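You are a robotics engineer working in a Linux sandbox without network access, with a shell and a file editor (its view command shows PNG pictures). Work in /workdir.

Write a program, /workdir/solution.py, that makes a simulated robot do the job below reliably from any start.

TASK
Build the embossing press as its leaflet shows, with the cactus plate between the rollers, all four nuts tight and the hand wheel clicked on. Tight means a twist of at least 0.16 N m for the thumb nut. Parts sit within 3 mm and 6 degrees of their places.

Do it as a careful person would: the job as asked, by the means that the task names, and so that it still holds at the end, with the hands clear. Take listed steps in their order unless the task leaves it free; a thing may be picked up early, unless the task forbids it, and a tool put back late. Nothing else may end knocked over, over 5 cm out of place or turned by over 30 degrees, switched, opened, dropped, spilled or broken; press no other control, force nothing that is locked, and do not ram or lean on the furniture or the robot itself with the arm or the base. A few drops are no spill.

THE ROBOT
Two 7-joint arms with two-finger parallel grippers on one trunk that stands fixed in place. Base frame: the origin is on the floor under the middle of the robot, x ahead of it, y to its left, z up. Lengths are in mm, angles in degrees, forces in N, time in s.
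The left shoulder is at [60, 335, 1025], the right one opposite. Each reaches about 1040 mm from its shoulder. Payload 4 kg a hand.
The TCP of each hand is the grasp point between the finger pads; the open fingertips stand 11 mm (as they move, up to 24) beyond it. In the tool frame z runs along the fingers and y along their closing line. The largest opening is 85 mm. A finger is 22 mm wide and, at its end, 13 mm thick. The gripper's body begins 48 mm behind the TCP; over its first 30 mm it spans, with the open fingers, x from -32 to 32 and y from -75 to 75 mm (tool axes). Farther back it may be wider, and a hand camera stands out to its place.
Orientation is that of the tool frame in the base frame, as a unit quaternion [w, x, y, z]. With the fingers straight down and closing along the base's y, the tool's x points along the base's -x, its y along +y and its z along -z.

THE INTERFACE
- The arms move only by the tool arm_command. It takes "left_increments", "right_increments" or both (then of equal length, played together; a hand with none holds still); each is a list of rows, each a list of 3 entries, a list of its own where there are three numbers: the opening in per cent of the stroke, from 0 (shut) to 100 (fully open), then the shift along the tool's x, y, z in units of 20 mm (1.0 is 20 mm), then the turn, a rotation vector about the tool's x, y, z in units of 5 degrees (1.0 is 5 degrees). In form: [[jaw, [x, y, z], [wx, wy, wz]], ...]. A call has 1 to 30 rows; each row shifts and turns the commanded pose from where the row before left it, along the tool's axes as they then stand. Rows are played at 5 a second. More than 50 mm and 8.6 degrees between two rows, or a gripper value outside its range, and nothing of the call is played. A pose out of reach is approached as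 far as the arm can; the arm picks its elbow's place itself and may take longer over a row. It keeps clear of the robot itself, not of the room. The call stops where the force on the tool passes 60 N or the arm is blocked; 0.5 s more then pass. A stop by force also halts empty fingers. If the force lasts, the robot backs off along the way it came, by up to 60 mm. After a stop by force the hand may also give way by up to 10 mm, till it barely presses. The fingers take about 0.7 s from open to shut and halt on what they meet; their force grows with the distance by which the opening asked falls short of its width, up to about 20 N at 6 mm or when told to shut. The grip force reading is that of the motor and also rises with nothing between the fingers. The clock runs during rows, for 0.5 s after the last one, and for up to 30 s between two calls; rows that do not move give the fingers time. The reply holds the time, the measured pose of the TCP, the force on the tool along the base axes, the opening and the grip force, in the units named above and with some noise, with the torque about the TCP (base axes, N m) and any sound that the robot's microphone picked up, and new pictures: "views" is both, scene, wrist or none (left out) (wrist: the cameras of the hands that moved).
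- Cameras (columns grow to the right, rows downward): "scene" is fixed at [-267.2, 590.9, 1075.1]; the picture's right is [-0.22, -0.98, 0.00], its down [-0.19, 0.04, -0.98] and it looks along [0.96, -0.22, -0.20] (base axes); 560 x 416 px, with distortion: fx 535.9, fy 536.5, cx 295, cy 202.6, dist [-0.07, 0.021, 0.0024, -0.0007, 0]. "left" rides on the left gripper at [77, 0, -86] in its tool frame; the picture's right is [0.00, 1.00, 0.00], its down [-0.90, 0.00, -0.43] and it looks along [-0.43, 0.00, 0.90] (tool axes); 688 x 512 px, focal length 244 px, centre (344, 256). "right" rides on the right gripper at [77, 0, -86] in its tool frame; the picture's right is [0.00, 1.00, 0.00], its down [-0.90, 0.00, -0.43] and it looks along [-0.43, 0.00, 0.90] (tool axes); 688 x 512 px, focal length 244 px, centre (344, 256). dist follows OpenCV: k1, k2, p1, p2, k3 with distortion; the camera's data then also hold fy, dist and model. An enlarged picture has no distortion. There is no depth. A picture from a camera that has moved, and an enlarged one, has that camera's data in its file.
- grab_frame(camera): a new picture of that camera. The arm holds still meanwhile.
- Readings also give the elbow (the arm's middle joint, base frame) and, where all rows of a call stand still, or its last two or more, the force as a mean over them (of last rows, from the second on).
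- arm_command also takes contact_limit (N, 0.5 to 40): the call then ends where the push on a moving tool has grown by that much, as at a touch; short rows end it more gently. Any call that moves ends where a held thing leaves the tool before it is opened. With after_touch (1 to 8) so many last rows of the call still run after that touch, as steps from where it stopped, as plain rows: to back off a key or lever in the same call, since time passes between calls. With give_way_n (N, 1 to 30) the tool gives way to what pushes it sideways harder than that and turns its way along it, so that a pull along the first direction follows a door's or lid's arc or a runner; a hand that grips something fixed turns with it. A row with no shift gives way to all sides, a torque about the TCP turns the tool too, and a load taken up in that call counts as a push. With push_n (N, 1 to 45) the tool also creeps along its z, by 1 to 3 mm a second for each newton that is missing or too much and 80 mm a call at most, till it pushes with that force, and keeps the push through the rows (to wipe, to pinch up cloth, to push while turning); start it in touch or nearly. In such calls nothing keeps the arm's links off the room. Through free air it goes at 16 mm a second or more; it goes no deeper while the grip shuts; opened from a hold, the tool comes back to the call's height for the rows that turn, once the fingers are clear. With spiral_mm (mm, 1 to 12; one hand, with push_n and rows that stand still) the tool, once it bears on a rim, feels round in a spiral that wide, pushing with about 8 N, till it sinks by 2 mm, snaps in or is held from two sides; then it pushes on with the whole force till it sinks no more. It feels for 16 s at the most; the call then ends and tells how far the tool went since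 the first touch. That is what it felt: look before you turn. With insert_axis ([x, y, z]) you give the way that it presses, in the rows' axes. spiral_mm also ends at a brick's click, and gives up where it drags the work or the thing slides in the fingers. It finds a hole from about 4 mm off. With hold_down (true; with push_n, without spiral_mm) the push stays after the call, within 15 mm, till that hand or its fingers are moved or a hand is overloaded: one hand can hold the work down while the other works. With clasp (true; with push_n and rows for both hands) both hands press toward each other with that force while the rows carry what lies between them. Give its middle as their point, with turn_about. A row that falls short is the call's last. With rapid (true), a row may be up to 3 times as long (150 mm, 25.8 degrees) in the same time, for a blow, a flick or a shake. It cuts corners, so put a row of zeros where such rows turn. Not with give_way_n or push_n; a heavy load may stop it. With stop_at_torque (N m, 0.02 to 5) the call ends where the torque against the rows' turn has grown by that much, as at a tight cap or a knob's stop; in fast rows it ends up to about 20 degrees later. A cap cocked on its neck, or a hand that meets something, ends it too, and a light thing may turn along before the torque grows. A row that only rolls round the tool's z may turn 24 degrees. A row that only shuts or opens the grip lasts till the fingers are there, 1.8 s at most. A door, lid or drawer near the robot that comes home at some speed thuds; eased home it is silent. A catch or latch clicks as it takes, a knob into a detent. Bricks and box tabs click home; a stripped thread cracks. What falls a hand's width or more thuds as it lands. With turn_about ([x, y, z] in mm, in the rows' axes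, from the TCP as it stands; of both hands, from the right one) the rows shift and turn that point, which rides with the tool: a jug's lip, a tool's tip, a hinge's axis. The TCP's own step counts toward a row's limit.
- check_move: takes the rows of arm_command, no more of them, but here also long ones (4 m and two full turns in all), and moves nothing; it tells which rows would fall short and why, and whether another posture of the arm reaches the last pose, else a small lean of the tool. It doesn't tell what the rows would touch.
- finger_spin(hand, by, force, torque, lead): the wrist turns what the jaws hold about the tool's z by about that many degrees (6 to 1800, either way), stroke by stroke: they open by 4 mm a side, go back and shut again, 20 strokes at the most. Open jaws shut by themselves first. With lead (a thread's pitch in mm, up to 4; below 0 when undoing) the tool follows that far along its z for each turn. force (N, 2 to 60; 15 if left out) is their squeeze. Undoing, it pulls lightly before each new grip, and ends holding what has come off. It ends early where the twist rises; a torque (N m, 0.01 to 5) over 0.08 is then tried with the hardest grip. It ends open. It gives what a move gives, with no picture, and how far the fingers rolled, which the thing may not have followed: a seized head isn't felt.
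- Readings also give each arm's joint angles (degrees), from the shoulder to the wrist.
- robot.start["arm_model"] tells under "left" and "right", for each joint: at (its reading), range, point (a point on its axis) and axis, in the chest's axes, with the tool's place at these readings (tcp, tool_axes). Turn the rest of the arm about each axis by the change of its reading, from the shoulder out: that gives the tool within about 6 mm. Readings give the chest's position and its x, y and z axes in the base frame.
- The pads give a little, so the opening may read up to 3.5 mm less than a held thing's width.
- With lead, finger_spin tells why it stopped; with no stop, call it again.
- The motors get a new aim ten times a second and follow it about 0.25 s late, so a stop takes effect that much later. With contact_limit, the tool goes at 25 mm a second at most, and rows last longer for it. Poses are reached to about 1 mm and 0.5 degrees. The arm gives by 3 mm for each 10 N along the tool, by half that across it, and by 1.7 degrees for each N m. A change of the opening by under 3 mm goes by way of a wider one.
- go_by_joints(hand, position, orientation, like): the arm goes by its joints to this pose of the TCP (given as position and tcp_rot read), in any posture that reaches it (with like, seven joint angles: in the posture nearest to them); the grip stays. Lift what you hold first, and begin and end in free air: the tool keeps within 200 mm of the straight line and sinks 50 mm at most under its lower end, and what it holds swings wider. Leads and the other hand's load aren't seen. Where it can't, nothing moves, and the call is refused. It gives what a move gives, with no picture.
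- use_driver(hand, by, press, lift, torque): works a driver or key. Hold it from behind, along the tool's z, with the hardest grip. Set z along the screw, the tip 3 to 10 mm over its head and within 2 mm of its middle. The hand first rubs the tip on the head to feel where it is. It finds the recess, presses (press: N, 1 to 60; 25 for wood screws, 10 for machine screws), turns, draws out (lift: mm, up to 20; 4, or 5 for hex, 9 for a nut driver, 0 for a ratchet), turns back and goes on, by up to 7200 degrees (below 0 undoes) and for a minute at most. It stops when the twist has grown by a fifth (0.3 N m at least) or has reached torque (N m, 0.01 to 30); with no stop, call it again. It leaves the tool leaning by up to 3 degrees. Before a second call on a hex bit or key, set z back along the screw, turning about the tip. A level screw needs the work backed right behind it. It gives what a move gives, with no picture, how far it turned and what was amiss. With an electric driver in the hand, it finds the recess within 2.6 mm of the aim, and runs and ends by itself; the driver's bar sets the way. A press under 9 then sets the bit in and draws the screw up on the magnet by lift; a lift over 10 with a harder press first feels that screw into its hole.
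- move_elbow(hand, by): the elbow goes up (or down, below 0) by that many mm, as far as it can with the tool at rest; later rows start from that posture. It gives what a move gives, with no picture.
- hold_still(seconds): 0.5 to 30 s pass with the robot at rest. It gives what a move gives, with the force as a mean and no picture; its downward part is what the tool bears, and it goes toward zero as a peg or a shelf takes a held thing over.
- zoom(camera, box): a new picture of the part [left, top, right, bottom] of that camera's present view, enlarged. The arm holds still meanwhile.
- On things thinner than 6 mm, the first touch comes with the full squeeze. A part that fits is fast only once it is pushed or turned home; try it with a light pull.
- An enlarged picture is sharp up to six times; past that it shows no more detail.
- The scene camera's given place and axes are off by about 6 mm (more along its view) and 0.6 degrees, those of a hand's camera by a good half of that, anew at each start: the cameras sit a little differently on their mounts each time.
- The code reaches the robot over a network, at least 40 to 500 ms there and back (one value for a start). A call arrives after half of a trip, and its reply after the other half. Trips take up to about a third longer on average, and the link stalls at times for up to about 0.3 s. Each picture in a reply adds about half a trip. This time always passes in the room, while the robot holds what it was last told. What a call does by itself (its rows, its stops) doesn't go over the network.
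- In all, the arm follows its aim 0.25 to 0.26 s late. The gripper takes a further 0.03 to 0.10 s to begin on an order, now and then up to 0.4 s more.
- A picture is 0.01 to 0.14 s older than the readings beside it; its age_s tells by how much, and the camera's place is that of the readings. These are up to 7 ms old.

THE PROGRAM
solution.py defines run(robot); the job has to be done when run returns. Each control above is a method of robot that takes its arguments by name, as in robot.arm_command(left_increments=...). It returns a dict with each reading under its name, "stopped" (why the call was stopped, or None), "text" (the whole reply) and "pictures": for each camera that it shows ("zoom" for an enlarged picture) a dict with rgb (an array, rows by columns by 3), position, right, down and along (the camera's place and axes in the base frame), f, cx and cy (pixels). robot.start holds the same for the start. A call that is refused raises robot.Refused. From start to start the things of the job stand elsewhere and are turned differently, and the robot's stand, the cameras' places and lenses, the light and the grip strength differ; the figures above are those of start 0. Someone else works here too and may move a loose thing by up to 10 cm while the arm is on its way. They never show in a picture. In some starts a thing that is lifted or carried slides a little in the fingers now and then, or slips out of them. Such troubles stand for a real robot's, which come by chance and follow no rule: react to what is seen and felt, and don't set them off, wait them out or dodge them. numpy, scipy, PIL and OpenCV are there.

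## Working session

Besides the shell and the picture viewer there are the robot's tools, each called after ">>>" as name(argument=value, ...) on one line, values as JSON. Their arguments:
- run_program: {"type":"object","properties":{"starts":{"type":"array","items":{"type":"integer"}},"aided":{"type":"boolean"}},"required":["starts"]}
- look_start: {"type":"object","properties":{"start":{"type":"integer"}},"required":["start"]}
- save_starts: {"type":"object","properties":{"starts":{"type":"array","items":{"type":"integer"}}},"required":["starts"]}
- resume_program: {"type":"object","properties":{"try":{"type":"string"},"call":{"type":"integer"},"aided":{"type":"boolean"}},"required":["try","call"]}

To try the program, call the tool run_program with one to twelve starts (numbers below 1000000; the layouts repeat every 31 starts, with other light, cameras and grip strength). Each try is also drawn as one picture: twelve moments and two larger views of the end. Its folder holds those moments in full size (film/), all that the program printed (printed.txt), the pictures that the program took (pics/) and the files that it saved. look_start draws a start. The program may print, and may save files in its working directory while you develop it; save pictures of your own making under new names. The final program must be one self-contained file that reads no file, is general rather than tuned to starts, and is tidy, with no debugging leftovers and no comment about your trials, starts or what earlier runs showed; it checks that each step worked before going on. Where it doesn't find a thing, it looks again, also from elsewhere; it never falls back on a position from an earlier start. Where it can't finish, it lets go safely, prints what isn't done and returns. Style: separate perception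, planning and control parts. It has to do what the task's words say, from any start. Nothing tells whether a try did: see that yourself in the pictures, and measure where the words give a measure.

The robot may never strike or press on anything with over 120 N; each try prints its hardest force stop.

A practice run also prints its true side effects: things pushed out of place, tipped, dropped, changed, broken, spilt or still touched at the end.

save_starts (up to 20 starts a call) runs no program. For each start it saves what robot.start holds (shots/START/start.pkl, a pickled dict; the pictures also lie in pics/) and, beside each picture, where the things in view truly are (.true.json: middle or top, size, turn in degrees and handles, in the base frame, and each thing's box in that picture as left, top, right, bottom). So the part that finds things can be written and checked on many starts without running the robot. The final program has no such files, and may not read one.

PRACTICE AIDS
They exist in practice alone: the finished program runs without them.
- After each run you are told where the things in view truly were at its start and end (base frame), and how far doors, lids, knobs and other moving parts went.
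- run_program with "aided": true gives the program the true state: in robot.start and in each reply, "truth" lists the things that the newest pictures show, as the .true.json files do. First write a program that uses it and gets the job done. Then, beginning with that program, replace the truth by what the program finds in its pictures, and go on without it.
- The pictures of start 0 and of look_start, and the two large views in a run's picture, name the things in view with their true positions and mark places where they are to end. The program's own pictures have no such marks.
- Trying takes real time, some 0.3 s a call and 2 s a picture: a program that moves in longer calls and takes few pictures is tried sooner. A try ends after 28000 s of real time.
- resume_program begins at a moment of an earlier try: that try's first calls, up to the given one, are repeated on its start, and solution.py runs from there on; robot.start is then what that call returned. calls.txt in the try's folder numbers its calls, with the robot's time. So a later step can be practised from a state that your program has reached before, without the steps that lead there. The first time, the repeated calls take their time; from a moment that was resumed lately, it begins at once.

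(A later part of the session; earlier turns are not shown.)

```bash
cd /workdir; cat src/30_scene.py
```

```text
# ======================================================================================
# Perception: what lies where
# ======================================================================================

def ramp(values, low, high):
    return np.clip((values - low) / (high - low), 0, 1).astype(np.float32)


def blur(image, sigma):
    return cv2.GaussianBlur(image, (0, 0), sigma)


def grown(mask, pixels):
    return cv2.dilate(mask, np.ones((2 * round(pixels) + 1,) * 2, np.uint8))


def depth_within(mask):
    return cv2.distanceTransform(np.asarray(mask, np.uint8), cv2.DIST_L2, 3)


def opened(mask, radius):
    """What is left of a mask when all that is thinner than a disc is taken away."""
    return depth_within(depth_within(mask) < radius) <= radius


def closed(mask, radius):
    return ~opened(~mask, radius)


class Colours:
    """For each colour of the kit, how much each pixel of a view looks like it beside the grey bench."""

    def __init__(self, view, bench):
        log = np.log(blur(view.rgb.astype(np.float32), 1.0) + 4)
        red, blue, light = log[..., 0] - log[..., 1], log[..., 2] - log[..., 1], log[..., 1]
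        grey = (abs(red) < 0.11) & (abs(blue) < 0.11) & (bench > 0)
        if grey.sum() < 2000:
            grey = view.clear > 0
        plain = grey & (light >= np.percentile(light[grey][::7], 40))
        red, blue = red - np.median(red[plain][::7]), blue - np.median(blue[plain][::7])
        light = light - self.bench_light(view, light, grey & (abs(blue - red) < 0.06))
        tint = np.maximum(abs(red), abs(blue))
        self.green = ramp(np.maximum(red, blue), -0.08, -0.16)
        self.masks = {
            "gold": ramp(blue, -0.33, -0.45) * ramp(red, 0.04, 0.1) * ramp(red, 0.62, 0.52),
            "wood": ramp(blue, -0.11, -0.17) * ramp(blue, -0.45, -0.35) * ramp(red, 0.09, 0.13) * ramp(red, 0.36, 0.28),
            "red": ramp(red, 0.4, 0.55) * ramp(blue, 0.1, 0.0) * ramp(blue, -0.5, -0.35),
            "black": ramp(light, -0.75, -1.05) * ramp(tint, 0.3, 0.2),
            "slate": ramp(light, -0.1, -0.25) * ramp(light, -1.2, -0.95) * ramp(blue - red, 0.02, 0.07) * ramp(tint, 0.2, 0.15),
            "steel": ramp(light, -0.9, -0.6) * ramp(tint, 0.16, 0.11),
            "bare": ramp(abs(light), 0.45, 0.3) * ramp(tint, 0.09, 0.06),
            "cream": np.maximum(ramp(light + 3 * (red - blue), 0.25, 0.4) * ramp(tint, 0.19, 0.15), self.green),
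        }
        dx, dy = (cv2.Sobel(view.log, cv2.CV_32F, *order) / 8 for order in ((1, 0), (0, 1)))
        xx, yy, xy = (np.einsum("ijk,ijk->ij", a, b) for a, b in ((dx, dx), (dy, dy), (dx, dy)))
        self.grain = np.dstack([xx - yy, 2 * xy]) / (xx + yy + 0.03 ** 2)[..., None]

    @staticmethod
    def bench_light(view, light, grey):
        """The bare bench's brightness all over the picture, shade included."""
        cell = 16
        small = np.where(grey, light, np.nan)[cell // 2::cell, cell // 2::cell]
        reach = int(np.clip(65 / view.bench_pixel / cell, 3, 14))
        padded = np.pad(small, reach, constant_values=np.nan)
        windows = np.sort(np.lib.stride_tricks.sliding_window_view(padded, (2 * reach + 1,) * 2)
                          .reshape(*small.shape, -1), axis=2)
        counts = np.isfinite(windows).sum(2, keepdims=True)
        local = np.take_along_axis(windows, (0.6 * counts).astype(int), 2)[..., 0]
        local = np.where(counts[..., 0] > 5, local, np.median(light[grey] if grey.any() else light))
        return cv2.resize(blur(local.astype(np.float32), 1.0), tuple(view.size))


def find_leaflets(views):
    """The leaflets in their row at the back, found by the step from grey to white at their feet and sides."""
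    def evidence(height, inside, *outside):
        """For each cell, how clearly the paper begins at a height on a leaflet that has its foot there."""
        steps = []
        for view in views:
            points = feet + (0, 0.577 * height, height)
            light = [view.sample(view.log, points + offset, np.nan).min(2) for offset in (inside, *outside)]
            step = ramp(light[0] - np.max(light[1:], 0), 0.03, 0.22) - 0.3
            steps.append(np.where(view.sample(view.clear, points) > 0.9, step, np.nan))
        return np.nansum(steps, 0) / np.maximum(np.isfinite(steps).sum(0), 1)

    cell, half = 3.0, 70
    xs, ys = np.meshgrid(np.arange(-1100, 600, cell), np.arange(125, 230, cell))
    feet = np.stack([xs, ys, 0 * xs], -1)
    score = 2 * cv2.blur(evidence(0, 3 * Y, -3 * Y, -12 * Y), (2 * half + 1, 1))
    for sign, height in itertools.product(SIGNS, range(10, 90, 15)):
        score += np.roll(evidence(height, 4 * sign * X, -4 * sign * X, -9 * sign * X), sign * half, axis=1) / 6
    score[xs + half * cell > BENCH_RIGHT] = 0
    leaflets = []
    while score.max() > 0.3:
        peak = np.unravel_index(score.argmax(), score.shape)
        edges = fit(LEAFLET.shape, pose(feet[peak]), views, (5, 3), (5, 3, 0.1, 0.1, 0.1, 1))
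        note("   leaflet", show(edges.place), score[peak], edges.support)
        leaflets += [edges.place] if edges.support > 0.55 else []
        score[(abs(xs - xs[peak]) < 2 * half * cell) | (ys > ys[peak] + 12)] = 0
    return leaflets


def resting_turns(kind, rest):
    """The orientations in which to look for a thing that rests in a certain way."""
    upright = rotation(swing(rest, Z) if rest[2] > -0.5 else 180 * X)
    low, high = kind.headings
    if kind.round_axis is not None and abs(kind.round_axis @ rest) > 0.5:
        high = low + 1
    elif kind is PLATE or any(abs(axis @ rest) > 0.5 for axis in kind.flips):
        high = low + 180
    step = float(np.clip(400 / kind.radius, 3, 15))
    return [rotation(a * Z) @ upright for a in np.arange(low, high, step)]


def match(kind, view, layers, seed, height, turns):
    """Slides the thing's outline, at each orientation, over the picture round a pixel.

    The layers hold the thing's colour and the direction of the picture's edges. Gives pairs of a
    score and a pose, the best first.
    """
    origin = view.cast(seed, height)
    scale = min(1.0, view.pixel_size(origin) / max(0.9, kind.radius / 36))
    half = int(1.2 * kind.radius / view.pixel_size(origin) * scale) + 5
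    slide = half * 2 // 3
    side = 2 * (half + slide) + 1
    warp = np.array([[3 * scale, 0, 0], [0, 3 * scale, 0]], float)
    warp[:, 2] = 3 * (half + slide - seed * scale) + 1
    window = cv2.warpAffine(layers, warp, (3 * side,) * 2, borderValue=(0.45, 0, 0))
    window = cv2.resize(window, (side, side), interpolation=cv2.INTER_AREA)
    window[..., 1:] = 2 * blur(window[..., 1:], 1.0)
    found = []
    for axes in turns:
        place = pose(origin, axes)
        polygons = [(polygon - seed) * scale + half for polygon in view.outline(kind.shape, place, kind.colour)]
        inside = paint(polygons, (2 * half + 1,) * 2)
        rim = (grown(inside, 4) - grown(inside, 1)) * (kind.colour != "steel")
        template = np.zeros((*inside.shape, 3), np.float32)
        template[..., 0] = 0.7 * inside / (inside.sum() + 1) - 0.3 * rim / (rim.sum() + 1)
        points, tangents = kind.shape.edges(apply(inverse(place), view.eye))
        pixels = view.project(apply(place, points))
        dx, dy = unit(view.project(apply(place, points + 0.1 * tangents)) - pixels).T
        u, v = np.clip(np.round((pixels - seed) * scale + half), 0, 2 * half).astype(int).T
        np.add.at(template[..., 1:], (v, u), np.stack([dy * dy - dx * dx, -2 * dx * dy], 1) * 0.6 / (len(u) + 1))
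        _, score, _, peak = cv2.minMaxLoc(cv2.matchTemplate(window, template, cv2.TM_CCORR))
        found.append((score, pose(view.cast(seed + (np.array(peak) - slide) / scale, origin[2]), axes)))
    return sorted(found, key=lambda pair: -pair[0])


@dataclass(eq=False)
class Thing:
    """A thing at a place. The score tells how well the pictures bear it out, and pixel how sharp they were."""
    kind: Kind
    place: np.ndarray
    score: float = 1.0
    pixel: float = 0.0

    @property
    def position(self):
        return self.place[:3, 3]

    @property
    def cloud(self):
        return apply(self.place, self.kind.shape.cloud)

    def lies_on(self, other):
        """Whether a part of this thing is right above the other."""
        local = apply(inverse(other.place), self.cloud)
        below = apply(inverse(other.place), other.position - 1e4 * Z)
        return other.kind.shape.hides(local, below, margin=-1.0).sum() > 5 and self.position[2] > other.position[2]


def by_score(thing):
    return thing.score


class Scene:
    """The press with the parts seated in it, the things found lying about, and a plan of the bench top."""

    PASSABLE, GOOD = 0.5, 0.72
    CELL = 3.0

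    def __init__(self):
        self.seated = []
        self.things = []
        xs, ys = np.meshgrid(np.arange(-490, BENCH_RIGHT, self.CELL), np.arange(BENCH_FRONT, BENCH_BACK, self.CELL))
        self.cells = np.stack([xs, ys, 0 * xs], -1)
        self.bare = np.zeros(xs.shape, bool)
        self.wood = np.zeros(xs.shape, bool)

    def all(self, kind):
        return [thing for thing in self.things if thing.kind is kind]

    def solids(self, without=()):
        return [(FRAME, np.eye(4))] + [(thing.kind.shape, thing.place) for thing in self.seated + self.things
                                       if thing not in without]

    def solid_clouds(self, without=()):
        return [apply(place, shape.cloud) for shape, place in self.solids(without)]

    def clouds(self, without=()):
        """Points on all that stands on the bench. Where tall things haven't been found yet, they fill the room."""
        clouds = self.solid_clouds(without)
        clouds += [self.cells[self.wood] + height * Z for height in (3, 11)]
        leaflets = [leaflet.position[0] for leaflet in self.all(LEAFLET)]
        unknown = [(UNKNOWN_LEFT, self.all(BOARD)), (UNKNOWN_BACK_LEFT, min(leaflets, default=0) < -400),
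                   (UNKNOWN_BACK, max(leaflets, default=-400) > -400)]
        return clouds + [shape.cloud for shape, found in unknown if not found]

    def hidden(self, points, eye, without=()):
        """The share of the points that things hide from an eye."""
        hidden = np.zeros(len(points), bool)
        for shape, place in self.solids(without):
            if shape in (FRAME, LEAFLET.shape, BOARD.shape):
                hidden |= shape.hides(apply(inverse(place), points), apply(inverse(place), eye))
        return hidden.mean()

    def free_spots(self, radius, without=()):
        """Well-spaced points of bare bench with so much room round them, each with the room that it has."""
        free = np.pad(self.bare & ~self.wood, 1)
        for shape, place in self.solids(without):
            outline = cv2.convexHull(((apply(place, shape.corners) - self.cells[0, 0])[:, :2] / self.CELL + 1).astype(np.float32))
            free &= paint([outline[:, 0]], free.shape[::-1]) == 0
        room = depth_within(free)[1:-1, 1:-1] * self.CELL
        spots = []
        while room.max() > radius:
            peak = np.unravel_index(room.argmax(), room.shape)
            spots.append((self.cells[peak], room[peak]))
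            room[np.linalg.norm(self.cells - self.cells[peak], axis=2) < 30] = 0
        return spots

    def blockers(self, views, point, radius):
        """The solids that may hide something round a point."""
        def in_the_way(view, corners):
            pixels, reach = view.project(corners) - view.project(point), radius / view.pixel_size(point)
            return (pixels.max(0) > -reach).all() and (pixels.min(0) < reach).all()

        return [(shape, place) for shape, place in self.solids()
                if any(in_the_way(view, apply(place, shape.corners)) for view in views)]

    def bench_pixels(self, view):
        """The pixels that show the bench top or what lies on it."""
        pixels = np.stack(np.meshgrid(*[np.arange(0, n, 4) + 1.5 for n in view.size]), -1)
        x, y, _ = np.moveaxis(view.cast(pixels, 0), 2, 0)
        on_top = (x > self.cells[0, 0, 0]) & (x < BENCH_RIGHT) & (y > BENCH_FRONT + 3) & (y < BENCH_BACK)
        mask = cv2.resize(on_top.astype(np.float32), tuple(view.size), interpolation=cv2.INTER_NEAREST) * view.clear
        return mask * (1 - covered(view, [(LEAFLET.shape, leaflet.place) for leaflet in self.all(LEAFLET)]))

    def colours(self, view):
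        if view.colours is None:
            view.colours = Colours(view, self.bench_pixels(view))
        return view.colours

    def fill(self, kind, place, view, blockers):
        """How much of the thing's outline has its colour, and what share of it the view can show."""
        polygons = view.outline(kind.shape, place, kind.colour)
        low, high = np.vstack(polygons).min(0), np.vstack(polygons).max(0)
        stride = (high - low).max() / 24 + 1e-6
        rows, columns = np.nonzero(paint([(polygon - low) / stride for polygon in polygons], (25, 25)))
        points = view.cast(low + stride * np.stack([columns, rows], 1), place[2, 3])
        colour = view.sample(self.colours(view).masks[kind.colour], points)
        shown = view.sample(view.clear, points) > 0.9
        for shape, other in blockers:
            local = inverse(other)
            shown &= (colour > 0.5) | ~shape.hides(apply(local, points), apply(local, view.eye), margin=0.5)
        return float(colour[shown].sum() / (shown.sum() + 1e-6)), float(shown.mean())

    def rated(self, kind, guess, views, reaches, slack, blockers):
        result = fit(kind.shape, guess, views, reaches, slack, blockers=blockers)
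        fills, shown = np.array([self.fill(kind, result.place, view, blockers) for view in views]).T
        fill = fills @ shown / (shown.sum() + 1e-6)
        score = result.support * min(1.0, fill / 0.75) * min(1.0, 0.5 + shown.max())
        return Thing(kind, result.place, score * (kind.lowest(result.place) > -2.5), views[0].pixel_size(result.place[:3, 3]))

    def lying(self, kind, guess, views, blockers):
        """Fits a thing that rests in one of its usual ways, if the guess is near one."""
        for (up, height), same in itertools.product(kind.rests, kind.symmetries):
            axis = (guess @ same)[:3, :3] @ up
            if angle(axis, Z) < 9 and abs(guess[2, 3] - height) < 4:
                start = pose(views[0].slide(guess[:3, 3], height), rotation(swing(axis, Z)) @ guess[:3, :3])
                return self.rated(kind, start, views, (max(3, kind.radius / 10), 2, 1), LEVEL, blockers)
        return None

    def leaning(self, kind, guess, views, blockers):
        """Fits a thing at any height and tilt near the guess."""
        reaches = (max(4, kind.radius / 9), 3, 1.5, 1)
        best = self.rated(kind, guess, views, reaches, FREE, blockers)
        axes = [unit(axis * [1, 1, 0]) for axis in kind.squared(guess)[:3, :3].T if abs(axis[2]) < 0.6]
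        angles = {PLATE: (15, 32), NUT: (25, 50), WHEEL: (15, 28)}.get(kind, (14,))
        for lean in [0 * Z] + [sign * a * axis for a in angles for axis in axes for sign in SIGNS]:
            if best.score > 0.88:
                break
            start = pose(guess[:3, 3], rotation(lean) @ guess[:3, :3])
            height = start[2, 3] - kind.lowest(start) + (0 if lean.any() else 12) + 3.5 * (kind is WHEEL)
            start[:3, 3] = views[0].slide(start[:3, 3], height)
            best = max(best, self.rated(kind, start, views, reaches, FREE, blockers), key=by_score)
        return best

    def locate(self, kind, guess, views, flat=None):
        """Fits a thing near a guess, as resting in a usual way unless the pictures speak against it."""
        blockers = self.blockers(views, guess[:3, 3], 1.3 * kind.radius)
        best = flat = flat or self.lying(kind, guess, views, blockers)
        if not flat or kind is not BOARD and flat.score < (0.93 if kind in (FEED_TABLE, PLATE, CAP_BAR) else 0.8):
            free = self.leaning(kind, flat.place if flat else guess, views, blockers)
            flat = max(filter(None, (flat, self.lying(kind, free.place, views, blockers))), key=by_score, default=None)
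            best = flat if flat and flat.score > free.score - (0.05 if len(views) > 1 else 0.12) else free
        if kind.near_flip is not None:
            slack = LEVEL if best is flat else FREE
            flipped = self.rated(kind, kind.squared(best.place) @ turn(kind.near_flip, 180), views, (3, 2, 1), slack, blockers)
            best = flipped if flipped.score > best.score + 0.1 * (kind is NUT) * np.sign(best.place[2, 2]) else best
        return best

    def seeds(self, kind, view, anywhere):
        """Yields pixels near which an unknown thing of the kind may lie, with the layers for matching."""
        colours, pixel = self.colours(view), view.bench_pixel
        bench, tried = self.bench_pixels(view), np.zeros(view.size[::-1], np.uint8)
        known = None
        for _ in range(12):
            if known != len(self.things):
                known = len(self.things)
                alike = [(thing.kind.shape, thing.place) for thing in self.things + self.seated
                         if kind.colour in thing.kind.shape.colours or thing.kind is BOARD and kind is not FEED_TABLE]
                free = bench * (1 - grown(covered(view, alike), 1.5 / pixel))
                colour = colours.masks[kind.colour] * free
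                patches = colour > 0.5
                if kind is STEEL_ROLLER and anywhere:
                    patches &= closed(patches & (np.linalg.norm(colours.grain, axis=2) > 0.4), 16 / pixel)
                elif kind is STEEL_ROLLER:
                    patches &= closed(colours.masks["wood"] > 0.5, 20 / pixel)
                patches = opened(closed(patches, (20 if kind is BOARD else 3) / pixel), kind.girth / 2 / pixel)
                if not patches.any():
                    return
                weight = cv2.blur(cv2.blur(patches.astype(np.float32), (round(kind.radius / pixel),) * 2), (9, 9)) * patches
                unknown = np.maximum(covered(view, self.solids()), 1 - view.clear) * (colour < 0.5)
                layers = np.dstack([colour + 0.45 * unknown, colours.grain * free[..., None]])
            _, strength, _, seed = cv2.minMaxLoc(weight * (1 - tried))
            if strength < 0.15:
                return
            cv2.circle(tried, seed, round(0.9 * kind.radius / pixel), 1, -1)
            yield np.array(seed, float), layers

    def search(self, kind, views, anywhere=False):
        """Adds the things of a kind that the first view shows and that aren't known yet."""
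        for seed, layers in self.seeds(kind, views[0], anywhere):
            best = None
            for up, height in kind.rests:
                found = match(kind, views[0], layers, seed, height, resting_turns(kind, up))
                blockers = self.blockers(views, found[0][1][:3, 3], 1.3 * kind.radius)
                for score, guess in found[:2]:
                    if score > max(0.65, found[0][0] - 0.04):
                        thing = self.lying(kind, guess, views, blockers)
                        best = thing if best is None or thing.score > best.score + 0.05 else best
                note("   seed", kind.name, seed, round(found[0][0], 2), best and round(best.score, 2))
                if found[0][0] < 0.45 or best and best.score > self.GOOD:
                    break
            if best and best.score > 0.25:
                self.add(self.locate(kind, best.place, views, best))

    def add(self, new):
        """Enters a thing unless a better-founded one of its colour takes its room; worse ones are dropped."""
        rivals = [thing for thing in self.things if thing.kind.colour == new.kind.colour
                  and length(thing.position - new.position) < 0.9 * min(thing.kind.radius, new.kind.radius)]
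        if new.score > self.PASSABLE and all(thing.score < new.score for thing in rivals):
            note("   new", new.kind.name, show(new.place), round(new.score, 2))
            self.things = [thing for thing in self.things if thing not in rivals] + [new]

    def review(self, thing, views):
        """Corrects a known thing by new views that show it well enough. A doubtful one is taken off the list
        and given back, so that a search may find something better there."""
        self.things.remove(thing)
        blockers = self.blockers(views, thing.position, 1.3 * thing.kind.radius)
        fills, shown = np.array([self.fill(thing.kind, thing.place, view, blockers) for view in views]).T
        sharper = views[0].pixel_size(thing.position) < 1.3 * thing.pixel
        if shown.min() > 0.6 and (sharper or fills.max() < 0.6 or thing.score < self.GOOD):
            again = self.locate(thing.kind, thing.place, views) if fills.max() > 0.3 else Thing(thing.kind, thing.place, 0.0)
            note("   review", thing.kind.name, show(again.place), round(thing.score, 2), round(again.score, 2), fills)
            if len(views) > 1 or again.score > thing.score - 0.1 or again.score < 0.8 * self.PASSABLE:
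                thing.place, thing.score, thing.pixel = again.place, again.score, again.pixel
            if thing.score < self.GOOD:
                return thing
        self.things.append(thing)
        return None

    def chart(self, views):
        """Enters in the plan where the views show bare bench and where a wooden holder."""
        wood, through = np.zeros((2, *self.wood.shape), bool)
        for view in views:
            masks = self.colours(view).masks
            bench = self.bench_pixels(view) * (1 - grown(covered(view, self.solids()), 2 / view.bench_pixel))
            seen = {name: opened(masks[name] * bench > 0.5, 2.5 / view.bench_pixel).astype(np.float32)
                    for name in ("bare", "wood")}
            self.bare |= view.sample(seen["bare"], self.cells) > 0.5
            wood |= view.sample(seen["wood"], self.cells + 8 * Z) > 0.5
            through |= view.sample(seen["bare"], self.cells + 5 * Z) > 0.5
        self.wood = (self.wood | wood) & ~through

    def update(self, views, kinds=PARTS, anywhere=False):
        """Checks the known things against new views, drops those that have gone, and adds new ones."""
        for kind in kinds:
            doubtful = [self.review(thing, views) for thing in self.all(kind)]
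            room = kind.count - sum(thing.kind is kind for thing in self.seated)
            if sum(thing.score > self.GOOD for thing in self.all(kind)) < room:
                self.search(kind, views, anywhere)
            for thing in filter(None, doubtful):
                self.add(thing)
            surplus = sorted(self.all(kind), key=lambda thing: -thing.score)[room:]
            self.things = [thing for thing in self.things if thing not in surplus]
        self.chart(views)

    def right_way_round(self, plate, views):
        """The plate's pose with the cacti's tops toward its +y: their arms are on that side of its middle line."""
        u, v = np.meshgrid(np.arange(-84, 85.0), np.arange(-22, 23.0))
        points = apply(plate.place, np.stack([u, v, 0 * u + 3], -1))
        green = sum(view.sample(self.colours(view).green * view.clear, points) for view in views)
        arms = (abs(abs(u) - 80) < 3) | (abs(abs(u) - 54) < 3)
        balance = (green * arms * np.sign(v) * (abs(abs(v) - 7) < 5)).sum() / (green[arms].sum() + 1)
        note("plate balance", balance, green.sum())
        return plate.place if balance > 0 else plate.place @ turn(Z, 180)

    def recheck(self, thing, view):
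        """Fits the thing to one more view, near its known place and at the known height and tilt."""
        slack = (4, 4, 0.3, 0.3, 0.3, 3)
        return fit(thing.kind.shape, thing.place, [view], (5, 2.5, 1), slack, blockers=self.solids([thing]))

    def press_offset(self, view, extra):
        """Where a view shows the press, which should be at the origin. extra are solids that may hide it."""
        found = fit(FRAME, np.eye(4), [view], (4, 2, 1), PRESS_SLACK, blockers=self.solids()[1:] + extra)
        note("press", show(found.place), found.support, found.count)
        return found.place if found.support > 0.35 else np.eye(4)
```

```bash
cd /workdir; cat src/50_grips.py src/60_arm.py
```

```text
# ======================================================================================
# Planning: grips and transfers
# ======================================================================================

APPROACH = 42.0
BENCH_GAP = 0.5
FIRM_AREA = 55


@dataclass
class Grips:
    """All grips on a kind of thing: the tool's pose in the thing's axes, the width held, a cost, and
    whether the pads cover enough of it to push it home."""
    tools: np.ndarray
    widths: np.ndarray
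    costs: np.ndarray
    firm: np.ndarray


def approaches(kind, pinch):
    """Yields the distinct ways to come at a pair of faces, as the tool's axes at a point between them."""
    axis, met = np.eye(3)[pinch.axis], set()
    half_turns = [same for same in kind.symmetries if np.allclose(same @ same, np.eye(4))
                  and np.allclose(abs(same), np.eye(4))]
    for degrees, sign, offset in itertools.product(np.arange(0, 360, 7.5), SIGNS, pinch.offsets):
        fingers = rotation(degrees * axis) @ np.roll(axis, 1)
        way = pose(offset, np.array([np.cross(sign * axis, fingers), sign * axis, fingers]).T)
        key = min(tuple((same @ way).round(3).flat) for same in half_turns)
        if key not in met:
            met.add(key)
            yield way


@functools.cache
def grips_on(kind):
    """A grip costs more the less of the faces the pads cover and the farther they are from the middle."""
    found = []
    for pinch in kind.pinches:
        face = np.array(list(itertools.product(*[np.arange(low + 0.5, high) if high > low else [0.0]
                                                 for low, high in pinch.spans])))
        ample = min(len(face), 22 * min(high - low for low, high in pinch.spans if high > low), 330)
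        for way in approaches(kind, pinch):
            across, _, along = apply(inverse(way), face).T
            body = apply(inverse(way), kind.shape.cloud)
            deepest = body[abs(body[:, 0]) < 34, 2].min() + fingertip(pinch.width) + 44
            for bite in np.arange(pinch.least_bite, min(deepest, 12.5)):
                pad = (abs(across) < 11) & (along < bite) & (along > bite - 36)
                if pad.sum() >= 16:
                    firm = pad.sum() >= min(FIRM_AREA, 0.6 * ample)
                    cost = (12 * max(0, np.log(ample / pad.sum())) + 0.5 * abs(face[pad].mean(0) @ way[:3, 0])
                            + 0.05 * abs(bite - 5) + 15 * (pinch is not kind.pinches[0]) + 15 * (not firm))
                    found.append((way @ shift(z=bite - fingertip(pinch.width)), pinch.width, cost, firm))
    return Grips(*(np.array(column) for column in zip(*found)))


@dataclass
class Stance:
    """A hand at a thing: the tool's pose, the opening with which it comes or goes, and a cost."""
    tool: np.ndarray
    opening: float
    cost: float


class Stances:
    """For each grip on a thing at a place, how well an arm can stand there with it.

    The hand takes the thing up from there, or leaves it there after bringing it in along a way.
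    """

    def __init__(self, arm, kind, place, obstacles, way_out=LIFT * Z, allowed=True, spinning=False, grips=None):
        self.arm, self.grips, self.way_out, self.spinning = arm, grips or grips_on(kind), way_out, spinning
        self.places = kind.squared(place) @ kind.symmetries
        self.obstacles = obstacles.near(place[:3, 3], 330)
        self.known = {}
        downward = -self.grips.tools[:, :3, 2] @ self.places[:, 2, :3].T
        pairs = np.nonzero((downward > (0.998 if spinning else 0.42)) & np.reshape(allowed, (-1, 1)))
        tools, widths = self.places[pairs[1]] @ self.grips.tools[pairs[0]], self.grips.widths[pairs[0]]
        clear = np.zeros(len(tools), bool)
        for width in set(widths):
            own = widths == width
            for boxes, gap in ((hand_boxes(width)[:10], BENCH_GAP), (hand_boxes(width)[10:], 8),
                               (hand_boxes(min(width + 9, FULL_GAP))[:10], BENCH_GAP)):
                own[own] = height_over_bench(tools[own], boxes) > gap
            clear |= own
        tools, pairs = tools[clear], (pairs[0][clear], pairs[1][clear])
        posture = Posture(arm.shoulder, tools)
        spare = np.minimum(posture.spare, Posture(arm.shoulder, pose(tools[:, :3, 3] + way_out, tools[:, :3, :3])).spare)
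        cost = (0.5 * angle(tools[:, :3, 2], -Z) + 1.5 * np.maximum(0, 8 - spare)
                + abs(posture.roll) / (6 if spinning else 40))
        self.costs = np.full(downward.shape, np.inf)
        self.costs[pairs] = np.where(spare > 0, cost, np.inf)
        self.least = self.costs.min(1)

    def room(self, tool, width, opening, limit):
        """The least clearance of the hand at the thing, on its way out with it and on its way without."""
        checks = [(tool, opening), (tool, width)]
        checks += [(tool @ shift(z=-APPROACH * share), opening) for share in (0.3, 0.65, 1)]
        checks += [(moved(tool, self.way_out * share), width) for share in (0.3, 0.65, 1)]
        checks += [(tool @ turn(Z, a), opening) for a in range(30, 360, 30) if self.spinning]
        for place, gap in checks:
            limit = min(limit, self.obstacles.clearance(place, hand_boxes(gap), limit))
            if limit < 1:
                break
        return limit

    def best(self, grip):
        """The best clear stance with one of the grips, or None."""
        if grip not in self.known:
            found, width = None, self.grips.widths[grip]
            for k in self.costs[grip].argsort()[:14]:
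                if self.costs[grip, k] >= (found.cost if found else np.inf):
                    break
                tool = self.places[k] @ self.grips.tools[grip]
                for spare, penalty in ((9, 4), (16, 0)):
                    opening = min(width + spare, FULL_GAP)
                    room = self.room(tool, width, opening, 5.0)
                    if room < 1 or wall_room(self.arm.shoulder, Posture(self.arm.shoulder, tool).joints) < 15:
                        break
                    cost = self.costs[grip, k] + penalty + 3 * (5 - room)
                    if found is None or cost < found.cost:
                        found = Stance(tool, opening, cost)
            self.known[grip] = found
        return self.known[grip]

    def usable(self, most=80):
        """Which of the grips have a clear stance, as far as the cheapest ones go."""
        usable, costs = np.zeros(len(self.least), bool), self.grips.costs + self.least
        for grip in costs.argsort()[:1500]:
            if usable.sum() == most or np.isinf(costs[grip]):
                break
            usable[grip] = self.best(grip) is not None
        return usable


@dataclass
class Transfer:
    """How an arm takes a thing from one place to another. hold is the thing's pose in the tool's axes."""
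    arm: object
    hold: np.ndarray
    width: float
    take: Stance
    lift: np.ndarray
    leave: Stance
    firm: bool
    cost: float


def plan_transfer(takes, leaves, bound=np.inf):
    """The best transfer by a grip that serves at both places and costs less than the bound, or None."""
    grips, best = takes.grips, None
    least = grips.costs + takes.least + leaves.least
    for tried, grip in enumerate(least.argsort()[:900]):
        if least[grip] >= bound - 2 or best and tried > 120:
            break
        take = takes.best(grip)
        leave = take and leaves.best(grip)
        if leave and grips.costs[grip] + take.cost + leave.cost < bound:
            bound = grips.costs[grip] + take.cost + leave.cost
            best = Transfer(takes.arm, inverse(grips.tools[grip]), grips.widths[grip], take, takes.way_out, leave,
                            grips.firm[grip], bound)
    return best


def seat_stances(arm, step, obstacles, grips=None):
    """The stances in which an arm can bring a step's part home."""
    way_out = step.before_seat(step.standoff)[:3, 3] - step.seat[:3, 3]
    grips, spinning = grips or grips_on(step.kind), step.kind is NUT
    allowed = grips.widths == step.kind.pinches[0].width
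    if spinning:
        allowed &= abs(grips.tools[:, :2, 3]).max(1) < 2
    return Stances(arm, step.kind, step.seat, obstacles, way_out, allowed, spinning, grips)


@dataclass
class Load:
    """A thing in the hand: its pose in the tool's axes, the width held and the opening that frees it."""
    kind: Kind
    hold: np.ndarray
    width: float
    opening: float

    @property
    def grips(self):
        return Grips(inverse(self.hold)[None], np.array([self.width]), np.zeros(1), np.ones(1, bool))


def places_on(spot, kind, up):
    """Poses in which a thing lies on a spot of the bench with one of its axes up."""
    for degrees in range(0, 360, 360 if kind.round_axis is not None and kind.round_axis @ up else 30):
        place = pose(spot, rotation(degrees * Z) @ rotation(swing(up, Z) if up[2] > -0.5 else 180 * X))
        yield moved(place, -kind.lowest(place) * Z)


def plan_put_down(arm, load, spots, obstacles):
    """A stance in which an arm can lay what it holds on a free spot, or None."""
    for (up, _), spot in itertools.product(load.kind.rests, spots):
        stances = [Stances(arm, load.kind, place, obstacles, grips=load.grips).best(0)
                   for place in places_on(spot, load.kind, up)]
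        if any(stances):
            return min(filter(None, stances), key=lambda stance: stance.cost)
    return None


def plan_staging(takes, thing, spots, obstacles, seats=None):
    """A transfer that lays a thing on a free spot, or None. takes are the arms' stances at the thing.

    Given stances at its seat, the thing is laid so that it can go on from there with a firm grip;
    failing that, it is only turned on to another side.
    """
    kind = thing.kind
    takes = [(take, usable) for take, usable in ((take, take.usable()) for take in takes) if usable.any()]
    seatable = seats and seats.usable() & seats.grips.firm
    now = max(kind.rests, key=lambda rest: (thing.place @ kind.symmetries)[:, 2, :3].dot(rest[0]).max())[0]
    others = [up for up, _ in kind.rests if abs(up @ now) < 0.5 and abs(up[2]) < 0.5]
    for (up, onward), spot in itertools.product([(Z, seats)] + [(up, None) for up in others if abs(now[2]) > 0.5], spots):
        best = None
        for place, (take, usable) in itertools.product(places_on(spot, kind, up), takes):
            leave = Stances(take.arm, kind, place, obstacles, allowed=usable)
            transfer = plan_transfer(take, leave, best.cost if best else np.inf)
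            if transfer and onward:
                then = plan_transfer(Stances(onward.arm, kind, place, obstacles, allowed=seatable), onward)
                transfer.cost += then.cost / 2 if then else np.inf
            if transfer and transfer.cost < (best.cost if best else np.inf):
                best = transfer
        if best:
            return best
    return None


# ======================================================================================
# Control: one arm
# ======================================================================================

SHOULDERS = {"left": (60, 335, 1025), "right": (60, -335, 1025)}
JOINT_SIGNS = {"left": np.array([-1, 1, 1, 1, 1, 1, 1]), "right": np.array([1, 1, -1, 1, -1, 1, -1])}


class Trouble(Exception):
    """A step didn't go as planned."""


def camera_pose(picture):
    axes = np.array([picture[name] for name in ("right", "down", "along")]).T
    return pose(picture["position"], Rotation.from_matrix(axes).as_matrix())


class Arm:
    """Moves one arm, keeps track of where its tool is, and takes its pictures.

    base is the robot's pose, aim where the tool was told to be, and measured where it reads to be.
    """

    def __init__(self, robot, side):
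        self.robot, self.side = robot, side
        self.outward = np.sign(SHOULDERS[side][1])
        self.base = shift(z=-BENCH_HEIGHT)
        self.opening, self.load = FULL_GAP, None
        self.calibrated = self.parked = False
        self.read(robot.start)
        self.aim = self.measured
        self.mount = inverse(self.measured) @ self.base @ camera_pose(robot.start["pictures"][side])

    @property
    def shoulder(self):
        return self.base @ pose(SHOULDERS[self.side])

    @property
    def boxes(self):
        return hand_boxes(round(self.gap)) + ([held_box(self.load.kind, self.load.hold)] if self.load else [])

    @property
    def holding(self):
        return self.load is not None and -4.5 < self.gap - self.load.width < 2.5

    def rebase(self, press):
        """Goes over to the axes of the press, which has been found at this pose."""
        self.base, self.aim, self.measured = (inverse(press) @ matrix for matrix in (self.base, self.aim, self.measured))

    def read(self, reply):
        w, x, y, z = reply[self.side + "_tcp_rot"]
        self.measured = self.base @ pose(reply[self.side + "_position"], Rotation.from_quat([x, y, z, w]).as_matrix())
        self.gap = reply[self.side + "_finger_gap"]
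        self.force = self.base[:3, :3] @ reply[self.side + "_force"]
        self.joints = JOINT_SIGNS[self.side] * reply[self.side + "_joint angles"]
        self.text = reply["text"]
        self.stopped = reply["stopped"]

    def arrive(self, reply, goal):
        """Takes in the reply to a move; tells whether the goal was reached without a stop."""
        self.read(reply)
        self.parked = False
        reached = not self.stopped and not any(words in self.text for words in ("out of reach", "measured one"))
        self.aim = goal if reached and difference(goal, self.measured)[0] < 6 else self.measured
        return reached

    def play(self, poses, **options):
        """Runs straight from pose to pose; tells whether the last one was reached without a stop."""
        steps = [inverse(a) @ b for a, b in itertools.pairwise([self.aim, *poses])]
        rows = [[100 * self.opening / FULL_GAP, (step[:3, 3] / 20).tolist(), (rotation_vector(step) / 5).tolist()]
                for step in steps]
        for first in range(0, len(rows), 30):
            reply = self.robot.arm_command(**{self.side + "_increments": rows[first:first + 30]}, **options)
            if not self.arrive(reply, poses[first:first + 30][-1]):
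                return False
        return True

    def move(self, goal, stride=15.0, **options):
        return self.play(interpolate(self.aim, goal, stride), **options)

    def push(self, direction, force, spiral=0.0, rows=3):
        """Bears on along a direction with a force, feeling round for the way in if a spiral is given."""
        options = {"spiral_mm": spiral} if spiral else {}
        self.play([self.aim] * rows, push_n=force, insert_axis=(direction @ self.aim[:3, :3]).tolist(), **options)
        self.aim = self.measured

    def spin(self, **options):
        self.read(self.robot.finger_spin(hand=self.side, **options))
        self.aim, self.opening = self.measured, self.gap

    def set_fingers(self, opening):
        self.opening = float(np.clip(opening, 0, FULL_GAP))
        self.play([self.aim] * 2)

    def go_by_joints(self, goal):
        """Swings the joints evenly to a pose, ending with the elbow up."""
        target = inverse(self.base) @ goal
        x, y, z, w = Rotation.from_matrix(target[:3, :3]).as_quat().tolist()
        like = JOINT_SIGNS[self.side] * Posture(self.shoulder, goal).joints
        reply = self.robot.go_by_joints(hand=self.side, position=target[:3, 3].tolist(), orientation=[w, x, y, z],
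                                        like=like.tolist())
        return self.arrive(reply, goal)

    def travel(self, goal, obstacles):
        """Goes to a pose by a clear way; tells whether there was one."""
        for stops in itertools.islice(routes(self, self.aim, self.joints, goal, self.boxes, obstacles), 3):
            note("route", *[show(stop) for stop in stops])
            for done, stop in enumerate(stops):
                try:
                    arrived = self.go_by_joints(stop)
                except self.robot.Refused as refusal:
                    note("refused", refusal)
                    if done:
                        raise Trouble(f"the {self.side} arm can't go on") from refusal
                    break
                if not arrived:
                    raise Trouble(f"the {self.side} arm was stopped on its way")
            else:
                return True
        return False

    def view(self, picture):
        return View(picture, between(self.aim, self.measured, 0.25) @ self.mount, self.mount, self.gap)

    def zoom(self, points):
        """An enlarged picture that takes in the points, as far as the camera sees them."""
        lens = self.robot.start["pictures"][self.side]
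        size = np.array(lens["rgb"].shape[1::-1])
        local = apply(inverse(self.aim @ self.mount), points)
        pixels = np.clip(local[:, :2] / np.maximum(local[:, 2:], 1) * lens["f"] + size / 2, 0, size)
        low, high = pixels.min(0), pixels.max(0)
        half = size * np.clip(((high - low) / size).max(), 1 / 6, 1) / 2
        centre = np.clip((low + high) / 2, half, size - half)
        box = [int(round(value)) for value in (*(centre - half), *(centre + half))]
        return self.view(self.robot.zoom(camera=self.side, box=box)["pictures"]["zoom"])
```

```bash
cd /workdir; cat src/65_lookout.py src/70_job.py
```

```text
# ======================================================================================
# Control: looking round
# ======================================================================================

ZONES = [((0, 10), (190, 145)), ((260, -20), (135, 115)), ((280, 190), (115, 130)),
         ((-300, -15), (170, 115)), ((-300, 190), (130, 140))]


def patch(centre, half):
    """A grid of points over a level rectangle."""
    return np.array([(centre[0] + s * half[0], centre[1] + t * half[1], 0)
                     for s in (-1, -0.5, 0, 0.5, 1) for t in (-1, -0.5, 0, 0.5, 1)])


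def around(thing, margin):
    """Points that take in a thing with a margin round it."""
    corners = thing.kind.shape.corners
    box = apply(thing.place, list(itertools.product(*zip(corners.min(0), corners.max(0)))))
    return box + margin * unit((box - thing.position) * [1, 1, 0])


class Lookout:
    """Takes the hands' cameras to where they are needed, and keeps the scene up to date."""

    def __init__(self, robot):
        self.robot = robot
        self.scene = Scene()
        self.arms = [Arm(robot, side) for side in SHOULDERS]
        self.sightings = []

    def obstacles(self, without=()):
        return Obstacles(self.scene.clouds(without))

    def find_press(self):
        """Finds the frame in the first pictures, and puts the arm that is nearer to it first."""
        pictures = self.robot.start["pictures"]
        views = [arm.view(pictures[arm.side]) for arm in self.arms]
        base = self.arms[0].base
        press = find_frame(views + [View(pictures["scene"], base @ camera_pose(pictures["scene"]))], base)
        if press is None:
            raise Trouble("the press's frame isn't in view")
        self.rebase(press)
        self.arms.sort(key=lambda arm: length(arm.shoulder[:3, 3]))

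    def rebase(self, press):
        for arm in self.arms:
            if not arm.calibrated:
                arm.rebase(press)

    def engage(self, arm):
        """Gets the other arm out of the way, and makes sure that this one's camera is calibrated."""
        for other in self.arms:
            if other is not arm:
                self.park(other)
        if not arm.calibrated:
            self.calibrate(arm)

    def park(self, arm):
        if not arm.parked:
            if not any(arm.travel(tool, self.obstacles()) for tool in parking_poses(arm)[:4]):
                raise Trouble(f"the {arm.side} arm finds no way to its rest")
            arm.parked = True

    def look(self, arm, points, distance, earlier=(), wish=None, frame=None):
        """A view of the points, or None if the arm can't get one. The picture takes in the frame points too."""
        obstacles = self.obstacles()
        for tool in itertools.islice(viewpoints(arm, points, distance, obstacles, self.scene.hidden, earlier, wish), 8):
            if arm.travel(tool, obstacles):
                return arm.zoom(points if frame is None else frame)
        return None

    def calibrate(self, arm):
        """Finds the frame's pose and the camera's seat on the hand from views of the frame at several rolls."""
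        def wish(roll, side):
            def cost(tools, posture):
                cameras = tools @ CAMERA
                bearing = dot(unit(40 * Z - cameras[:, :3, 3]), cameras[:, :3, 0])
                return abs(posture.roll - roll) / 2 + 40 * abs(bearing - 0.5 * side)
            return cost

        eyes, top = [], apply(shift(z=40), patch((0, 0), (90, 45)))
        for distance in (240, 270, 220):
            if not self.arms[0].calibrated:
                view = self.look(arm, patch((0, 0), (150, 100)), distance + 60, eyes)
                press = view and find_frame([view], arm.base)
                self.rebase(np.eye(4) if press is None else press)
            views, sense = [], 1 if arm.joints[6] > 0 else -1
            for roll, side in ((80, 0), (20, 1), (-20, -1), (-80, 0)):
                view = self.look(arm, top, distance, eyes[-1:], wish(sense * roll, side), FRAME.corners)
                if view:
                    views.append(view)
                    eyes.append(view.eye)
            if len(views) > 1:
                found = fit(FRAME, np.eye(4), views, (12, 8, 6, 4, 2, 1, 1), (30, 30, 0.3, 0.02, 0.02, 3), calibrate=True)
                note("calibration", arm.side, show(found.place), show(found.mount), found.support, found.count)
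                if found.support > 0.58:
                    self.rebase(found.place)
                    arm.mount, arm.calibrated = arm.mount @ found.mount, True
                    return
        raise Trouble(f"the {arm.side} camera gets no clear view of the frame")

    def glance(self, arm, points, distance, frame=None):
        """A view of the points from a side that they haven't been seen from, or None."""
        target = points.mean(0)
        earlier = [eye for eye, seen in self.sightings if length(seen - target) < 25]
        view = self.look(arm, points, distance, earlier[-5:], frame=frame)
        if view:
            self.sightings.append((view.eye, target))
        return view

    def zone_view(self, centre, half, distance):
        for arm in self.arms:
            if length(arm.shoulder[:2, 3] - centre) < 1100:
                self.engage(arm)
                view = self.glance(arm, patch(centre, half), distance)
                if view:
                    return view
        return None

    def survey(self):
        """Looks over the whole bench for the tall things and the parts."""
        views = list(filter(None, (self.zone_view(*zone, 390) for zone in ZONES)))
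        self.scene.things += [Thing(LEAFLET, place) for place in find_leaflets(views)]
        for kinds, view in itertools.product(([BOARD], PARTS), views):
            self.scene.update([view], kinds)
        note("survey", *[f"\n  {thing.kind.name} {show(thing.place)} {thing.score:.2f}" for thing in self.scene.things])

    def hunt(self, kind, near):
        """Looks for a missing part, first round a point and then zone by zone; tells whether one turned up."""
        known = list(self.scene.all(kind))
        zones = sorted(ZONES, key=lambda zone: length(near[:2] - zone[0]))
        for centre, half in [(near[:2], (125, 125))] * 2 + zones * 2:
            view = self.zone_view(centre, half, 340)
            if view:
                self.scene.update([view], [kind] + [other for other in PARTS if other is not kind], anywhere=True)
                if any(thing not in known for thing in self.scene.all(kind)):
                    return True
        return False

    def inspect(self, thing):
        """Looks closely at a thing from two sides. Gives it as it is found then, or None if it isn't there."""
        kind, point = thing.kind, thing.position.copy()
        for arm in sorted(self.arms, key=lambda arm: max(length((arm.shoulder[:3, 3] - point)[:2]), 860)):
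            self.engage(arm)
            views = list(filter(None, (self.glance(arm, around(thing, 8), 150 + kind.radius, around(thing, 45))
                                       for _ in range(2))))
            if views:
                self.scene.update(views, [kind] + [other for other in PARTS if other is not kind], kind is STEEL_ROLLER)
                found = min(self.scene.all(kind), key=lambda other: length(other.position - point), default=None)
                if found is None or length(found.position - point) > kind.radius + 15:
                    return None
                if kind is PLATE:
                    found.place = self.scene.right_way_round(found, views)
                note("inspected", show(found.place), found.score)
                return found
        raise Trouble(f"no camera can be brought near the {kind.name}")


# ======================================================================================
# Control: handling the parts
# ======================================================================================

class Handler:
    """Takes things up, carries them, lays them down, and gets the hands free after a mishap."""

    def __init__(self, lookout):
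        self.lookout, self.scene = lookout, lookout.scene
        self.way_out = None

    def carry(self, arm, goal):
        if not arm.travel(goal, self.lookout.obstacles()):
            raise Trouble(f"the {arm.side} arm finds no clear way")

    def take(self, thing, transfer):
        arm, stance, kind = transfer.arm, transfer.take, thing.kind
        self.lookout.engage(arm)
        self.carry(arm, stance.tool @ shift(z=-APPROACH))
        seen = self.scene.recheck(thing, arm.zoom(around(thing, 15)))
        note("hover", show(seen.place), seen.support, seen.count, difference(seen.place, thing.place))
        if seen.support < 0.55 * thing.score:
            raise Trouble(f"the {kind.name} is no longer where it was")
        tool = kind.nearest(seen.place, thing.place) @ inverse(thing.place) @ stance.tool
        spare = height_over_bench(tool, hand_boxes(transfer.width)) - BENCH_GAP
        lowered = moved(tool, -spare * Z) if spare < 1 else tool
        hold, tool = inverse(lowered) @ tool @ transfer.hold, lowered
        arm.opening, self.way_out = stance.opening, tool @ shift(z=-APPROACH)
        arm.play([self.way_out] * 2 + [self.way_out @ shift(z=8)])
        if not arm.move(tool, 4, contact_limit=6) and (inverse(arm.measured) @ tool)[2, 3] > 2.5:
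            raise Trouble(f"the fingers met something on their way to the {kind.name}")
        arm.set_fingers(0)
        arm.load = Load(kind, hold, transfer.width, transfer.leave.opening)
        if not arm.holding:
            arm.load, arm.opening = None, stance.opening
            raise Trouble(f"the fingers didn't close on the {kind.name}")
        self.scene.things.remove(thing)
        self.way_out = moved(arm.aim, transfer.lift)
        if not arm.move(self.way_out, 6):
            raise Trouble(f"the {kind.name} didn't come up")
        self.way_out = None
        self.check_hold(arm, JUST_TAKEN)

    def check_hold(self, arm, slack, points=np.zeros((0, 3))):
        """Finds how the held thing sits in the hand, by a view that also takes in the points. Gives the view."""
        load = arm.load
        if not arm.holding:
            raise Trouble(f"the {load.kind.name} has left the hand")
        view = arm.zoom(np.vstack([around(Thing(load.kind, arm.aim @ load.hold), 12), points]))
        tool = view.pose @ inverse(arm.mount)
        found = find_in_hand(load.kind.shape, tool, load.hold, view, slack, self.scene.solids())
        note("in hand", show(inverse(tool @ load.hold) @ found.place), found.support, found.count)
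        if found.support < 0.35 and found.count > 20:
            raise Trouble(f"the {load.kind.name} doesn't sit in the hand as it should")
        load.hold = inverse(tool) @ load.kind.nearest(found.place, tool @ load.hold)
        return view

    def let_go(self, arm):
        opening, arm.load = arm.load.opening, None
        arm.set_fingers(opening)
        self.way_out = arm.aim @ shift(z=-APPROACH)
        self.withdraw(arm)

    def withdraw(self, arm):
        """Takes the hand back the way it came in."""
        way_out, self.way_out = self.way_out, None
        if way_out is not None:
            arm.move(way_out, 8)
        if not arm.load and arm.opening < FULL_GAP:
            arm.set_fingers(FULL_GAP)

    def lay(self, arm, place):
        """Lays the held thing down at a place on the bench."""
        kind = arm.load.kind
        self.carry(arm, moved(place, LIFT * Z) @ inverse(arm.load.hold))
        self.check_hold(arm, CARRIED)
        self.way_out, tool = arm.aim, place @ inverse(arm.load.hold)
        poses = interpolate(arm.aim, moved(tool, 5 * Z), 5) + interpolate(moved(tool, 5 * Z), moved(tool, -3 * Z), 1.5)
        arm.play(poses, contact_limit=3)
        if not arm.holding or (arm.measured - tool)[2, 3] > 8:
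            raise Trouble(f"the {kind.name} didn't come down on the bench")
        self.scene.things.append(Thing(kind, place, self.scene.GOOD, 1.0))
        self.let_go(arm)

    def spots(self, thing):
        """Free spots for a thing, the handiest first."""
        def cost(spot):
            point, room = spot
            main, other = (length((arm.shoulder[:3, 3] - point)[:2]) for arm in self.lookout.arms)
            return (2 * max(0, thing.kind.radius + 30 - room) + max(0, main - 660) + 0.3 * max(0, other - 800)
                    + 0.05 * length(point - thing.position))

        spots = self.scene.free_spots(min(thing.kind.radius, 45) + 4, [thing])
        return [point for point, _ in sorted(spots, key=cost)[:6]]

    def free_hand(self, arm):
        """Ends a move that went wrong: what is still held is laid down, and what has dropped is looked for."""
        load, point = arm.load, arm.measured[:3, 3]
        if load and not arm.holding:
            arm.load, arm.opening = None, load.opening
        self.withdraw(arm)
        if arm.load:
            spots = self.spots(Thing(load.kind, arm.aim @ load.hold))
            stance = plan_put_down(arm, load, spots, self.lookout.obstacles())
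            if stance is None:
                raise Trouble(f"there is no place to lay the {load.kind.name}")
            load.opening = stance.opening
            self.lay(arm, stance.tool @ load.hold)
        elif load:
            self.lookout.hunt(load.kind, point)


# ======================================================================================
# Control: the job
# ======================================================================================

PRESS_TOP = np.array(list(itertools.product((-60, 60), (-48, 48), (30, 96))))
NUT_PITCH = 1.0
NUT_TORQUE = 0.25


class Builder:
    """Works through the leaflet's steps."""

    ATTEMPTS = 7

    def __init__(self, robot):
        self.lookout = Lookout(robot)
        self.handler = Handler(self.lookout)
        self.scene, self.arms = self.lookout.scene, self.lookout.arms

    def align(self, arm, step, seat):
        """Brings the held part in line with its seat, by pictures that show both it and the frame."""
        load = arm.load
        for _ in range(3):
            view = self.handler.check_hold(arm, CARRIED, PRESS_TOP)
            offset = self.scene.press_offset(view, [(step.kind.shape, arm.aim @ load.hold)])
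            arm.aim = between(arm.aim, inverse(offset) @ arm.aim, 0.9)
            goal = moved(seat, -step.standoff * np.array(step.way_in))
            distance, degrees = difference(arm.aim @ load.hold, goal)
            if not arm.move(goal @ inverse(load.hold), 5, contact_limit=6):
                raise Trouble(f"the {step.kind.name} met something before its seat")
            if distance < 3.5 and degrees < 2.5:
                return

    def insert(self, arm, step, seat):
        """Moves the aligned part in till it bears on something; gives how far it then is from its seat."""
        way, home = np.array(step.way_in, float), seat @ inverse(arm.load.hold)

        def to_go():
            return (home - arm.measured)[:3, 3] @ way

        marks = [(step.entry + 2, 5), (max(step.entry - 5, 3), 2), (3, 5), (-2.5, 1.5)]
        poses = [arm.aim]
        for distance, stride in marks:
            if distance < (home - poses[-1])[:3, 3] @ way:
                poses += interpolate(poses[-1], moved(home, -distance * way), stride)
        arm.play(poses[1:], contact_limit=6)
        note("inserted", to_go(), show(inverse(home) @ arm.measured), arm.force)
        if to_go() > 2.5 and arm.holding:
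            arm.push(way, 20 if step.kind is WHEEL else 10, spiral=4)
            note("spiralled", to_go(), show(inverse(home) @ arm.measured), arm.force)
        return to_go()

    def tighten(self, arm, step, seat):
        home = seat @ inverse(arm.load.hold)
        for _ in range(4):
            arm.spin(by=1800, force=15, torque=NUT_TORQUE, lead=NUT_PITCH)
            note("spun", show(inverse(home) @ arm.measured))
            if (arm.measured - home)[2, 3] < 1.5:
                break

    def seat(self, step, thing, transfer):
        """Takes a part up and puts it in its seat."""
        arm, kind, handler = transfer.arm, step.kind, self.handler
        seat = transfer.leave.tool @ transfer.hold
        handler.take(thing, transfer)
        handler.carry(arm, moved(seat, -step.standoff * np.array(step.way_in)) @ inverse(arm.load.hold))
        for _ in range(3):
            self.align(arm, step, seat)
            handler.way_out = arm.aim
            to_go = self.insert(arm, step, seat)
            if kind is NUT:
                self.tighten(arm, step, seat)
                break
            handler.check_hold(arm, CARRIED, PRESS_TOP)
            to_go = (seat - arm.measured @ arm.load.hold)[:3, 3] @ step.way_in
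            note("to go", to_go)
            if to_go < 3:
                break
            handler.withdraw(arm)
        else:
            raise Trouble(f"the {kind.name} doesn't go in")
        handler.let_go(arm)
        part = Thing(kind, step.seat)
        view = arm.zoom(np.vstack([around(part, 5), PRESS_TOP]))
        view.pose = inverse(self.scene.press_offset(view, [(kind.shape, step.seat)])) @ view.pose
        seen = fit(kind.shape, step.seat, [view], (4, 2, 1), (2, 2, 2, 2, 2, 2), blockers=self.scene.solids())
        note("SEATED", step.name, show(inverse(step.seat) @ seen.place), seen.support, seen.count)
        self.scene.seated.append(part)

    def attempt(self, step):
        """Does the next thing that brings a step nearer."""
        kind, main = step.kind, self.arms[0]
        if not self.scene.all(kind) and not self.lookout.hunt(kind, main.aim[:3, 3]):
            raise Trouble(f"no {kind.name} can be found")
        wanted = min(self.scene.all(kind), key=lambda thing: length(thing.position[:2] - main.shoulder[:2, 3]) - 300 * thing.score)
        point = wanted.position.copy()
        thing = self.lookout.inspect(wanted)
        if thing is None:
            self.lookout.hunt(kind, point)
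            return
        on_top = [other for other in self.scene.things if other is not thing and other.kind in PARTS and other.lies_on(thing)]
        thing = on_top[0] if on_top else thing
        obstacles, lift = self.lookout.obstacles([thing]), lift_for(thing, Obstacles(self.scene.solid_clouds([thing])))
        takes = [Stances(arm, thing.kind, thing.place, obstacles, lift) for arm in self.arms]
        seats = None if on_top else seat_stances(main, step, obstacles)
        direct = seats and plan_transfer(takes[0], seats)
        staging = None if direct and direct.firm else plan_staging(takes, thing, self.handler.spots(thing), obstacles, seats)
        transfer = staging or direct
        if transfer is None:
            raise Trouble(f"the {thing.kind.name} can't be taken hold of")
        note("STAGING" if staging else "TRANSFER", transfer.arm.side, show(inverse(transfer.hold)), show(transfer.take.tool), show(transfer.leave.tool), lift, transfer.take.opening, transfer.leave.opening, transfer.cost)
        if staging:
            self.handler.take(thing, staging)
            self.handler.lay(staging.arm, staging.leave.tool @ staging.hold)
        else:
            self.seat(step, thing, direct)

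    def build(self):
        self.lookout.find_press()
        self.lookout.survey()
        self.work()

    def work(self):
        for done, step in list(enumerate(STEPS))[len(self.scene.seated):]:
            note("STEP", step.name)
            for _ in range(self.ATTEMPTS):
                try:
                    note("STATE", dump(self))
                    for arm in self.arms:
                        if arm.load or self.handler.way_out is not None and not arm.parked:
                            self.handler.free_hand(arm)
                    self.attempt(step)
                except Trouble as trouble:
                    print(f"{step.name}: {trouble}")
                if len(self.scene.seated) > done:
                    break
            else:
                raise Trouble(step.name)


def run(robot):
    Builder(robot).build()
```

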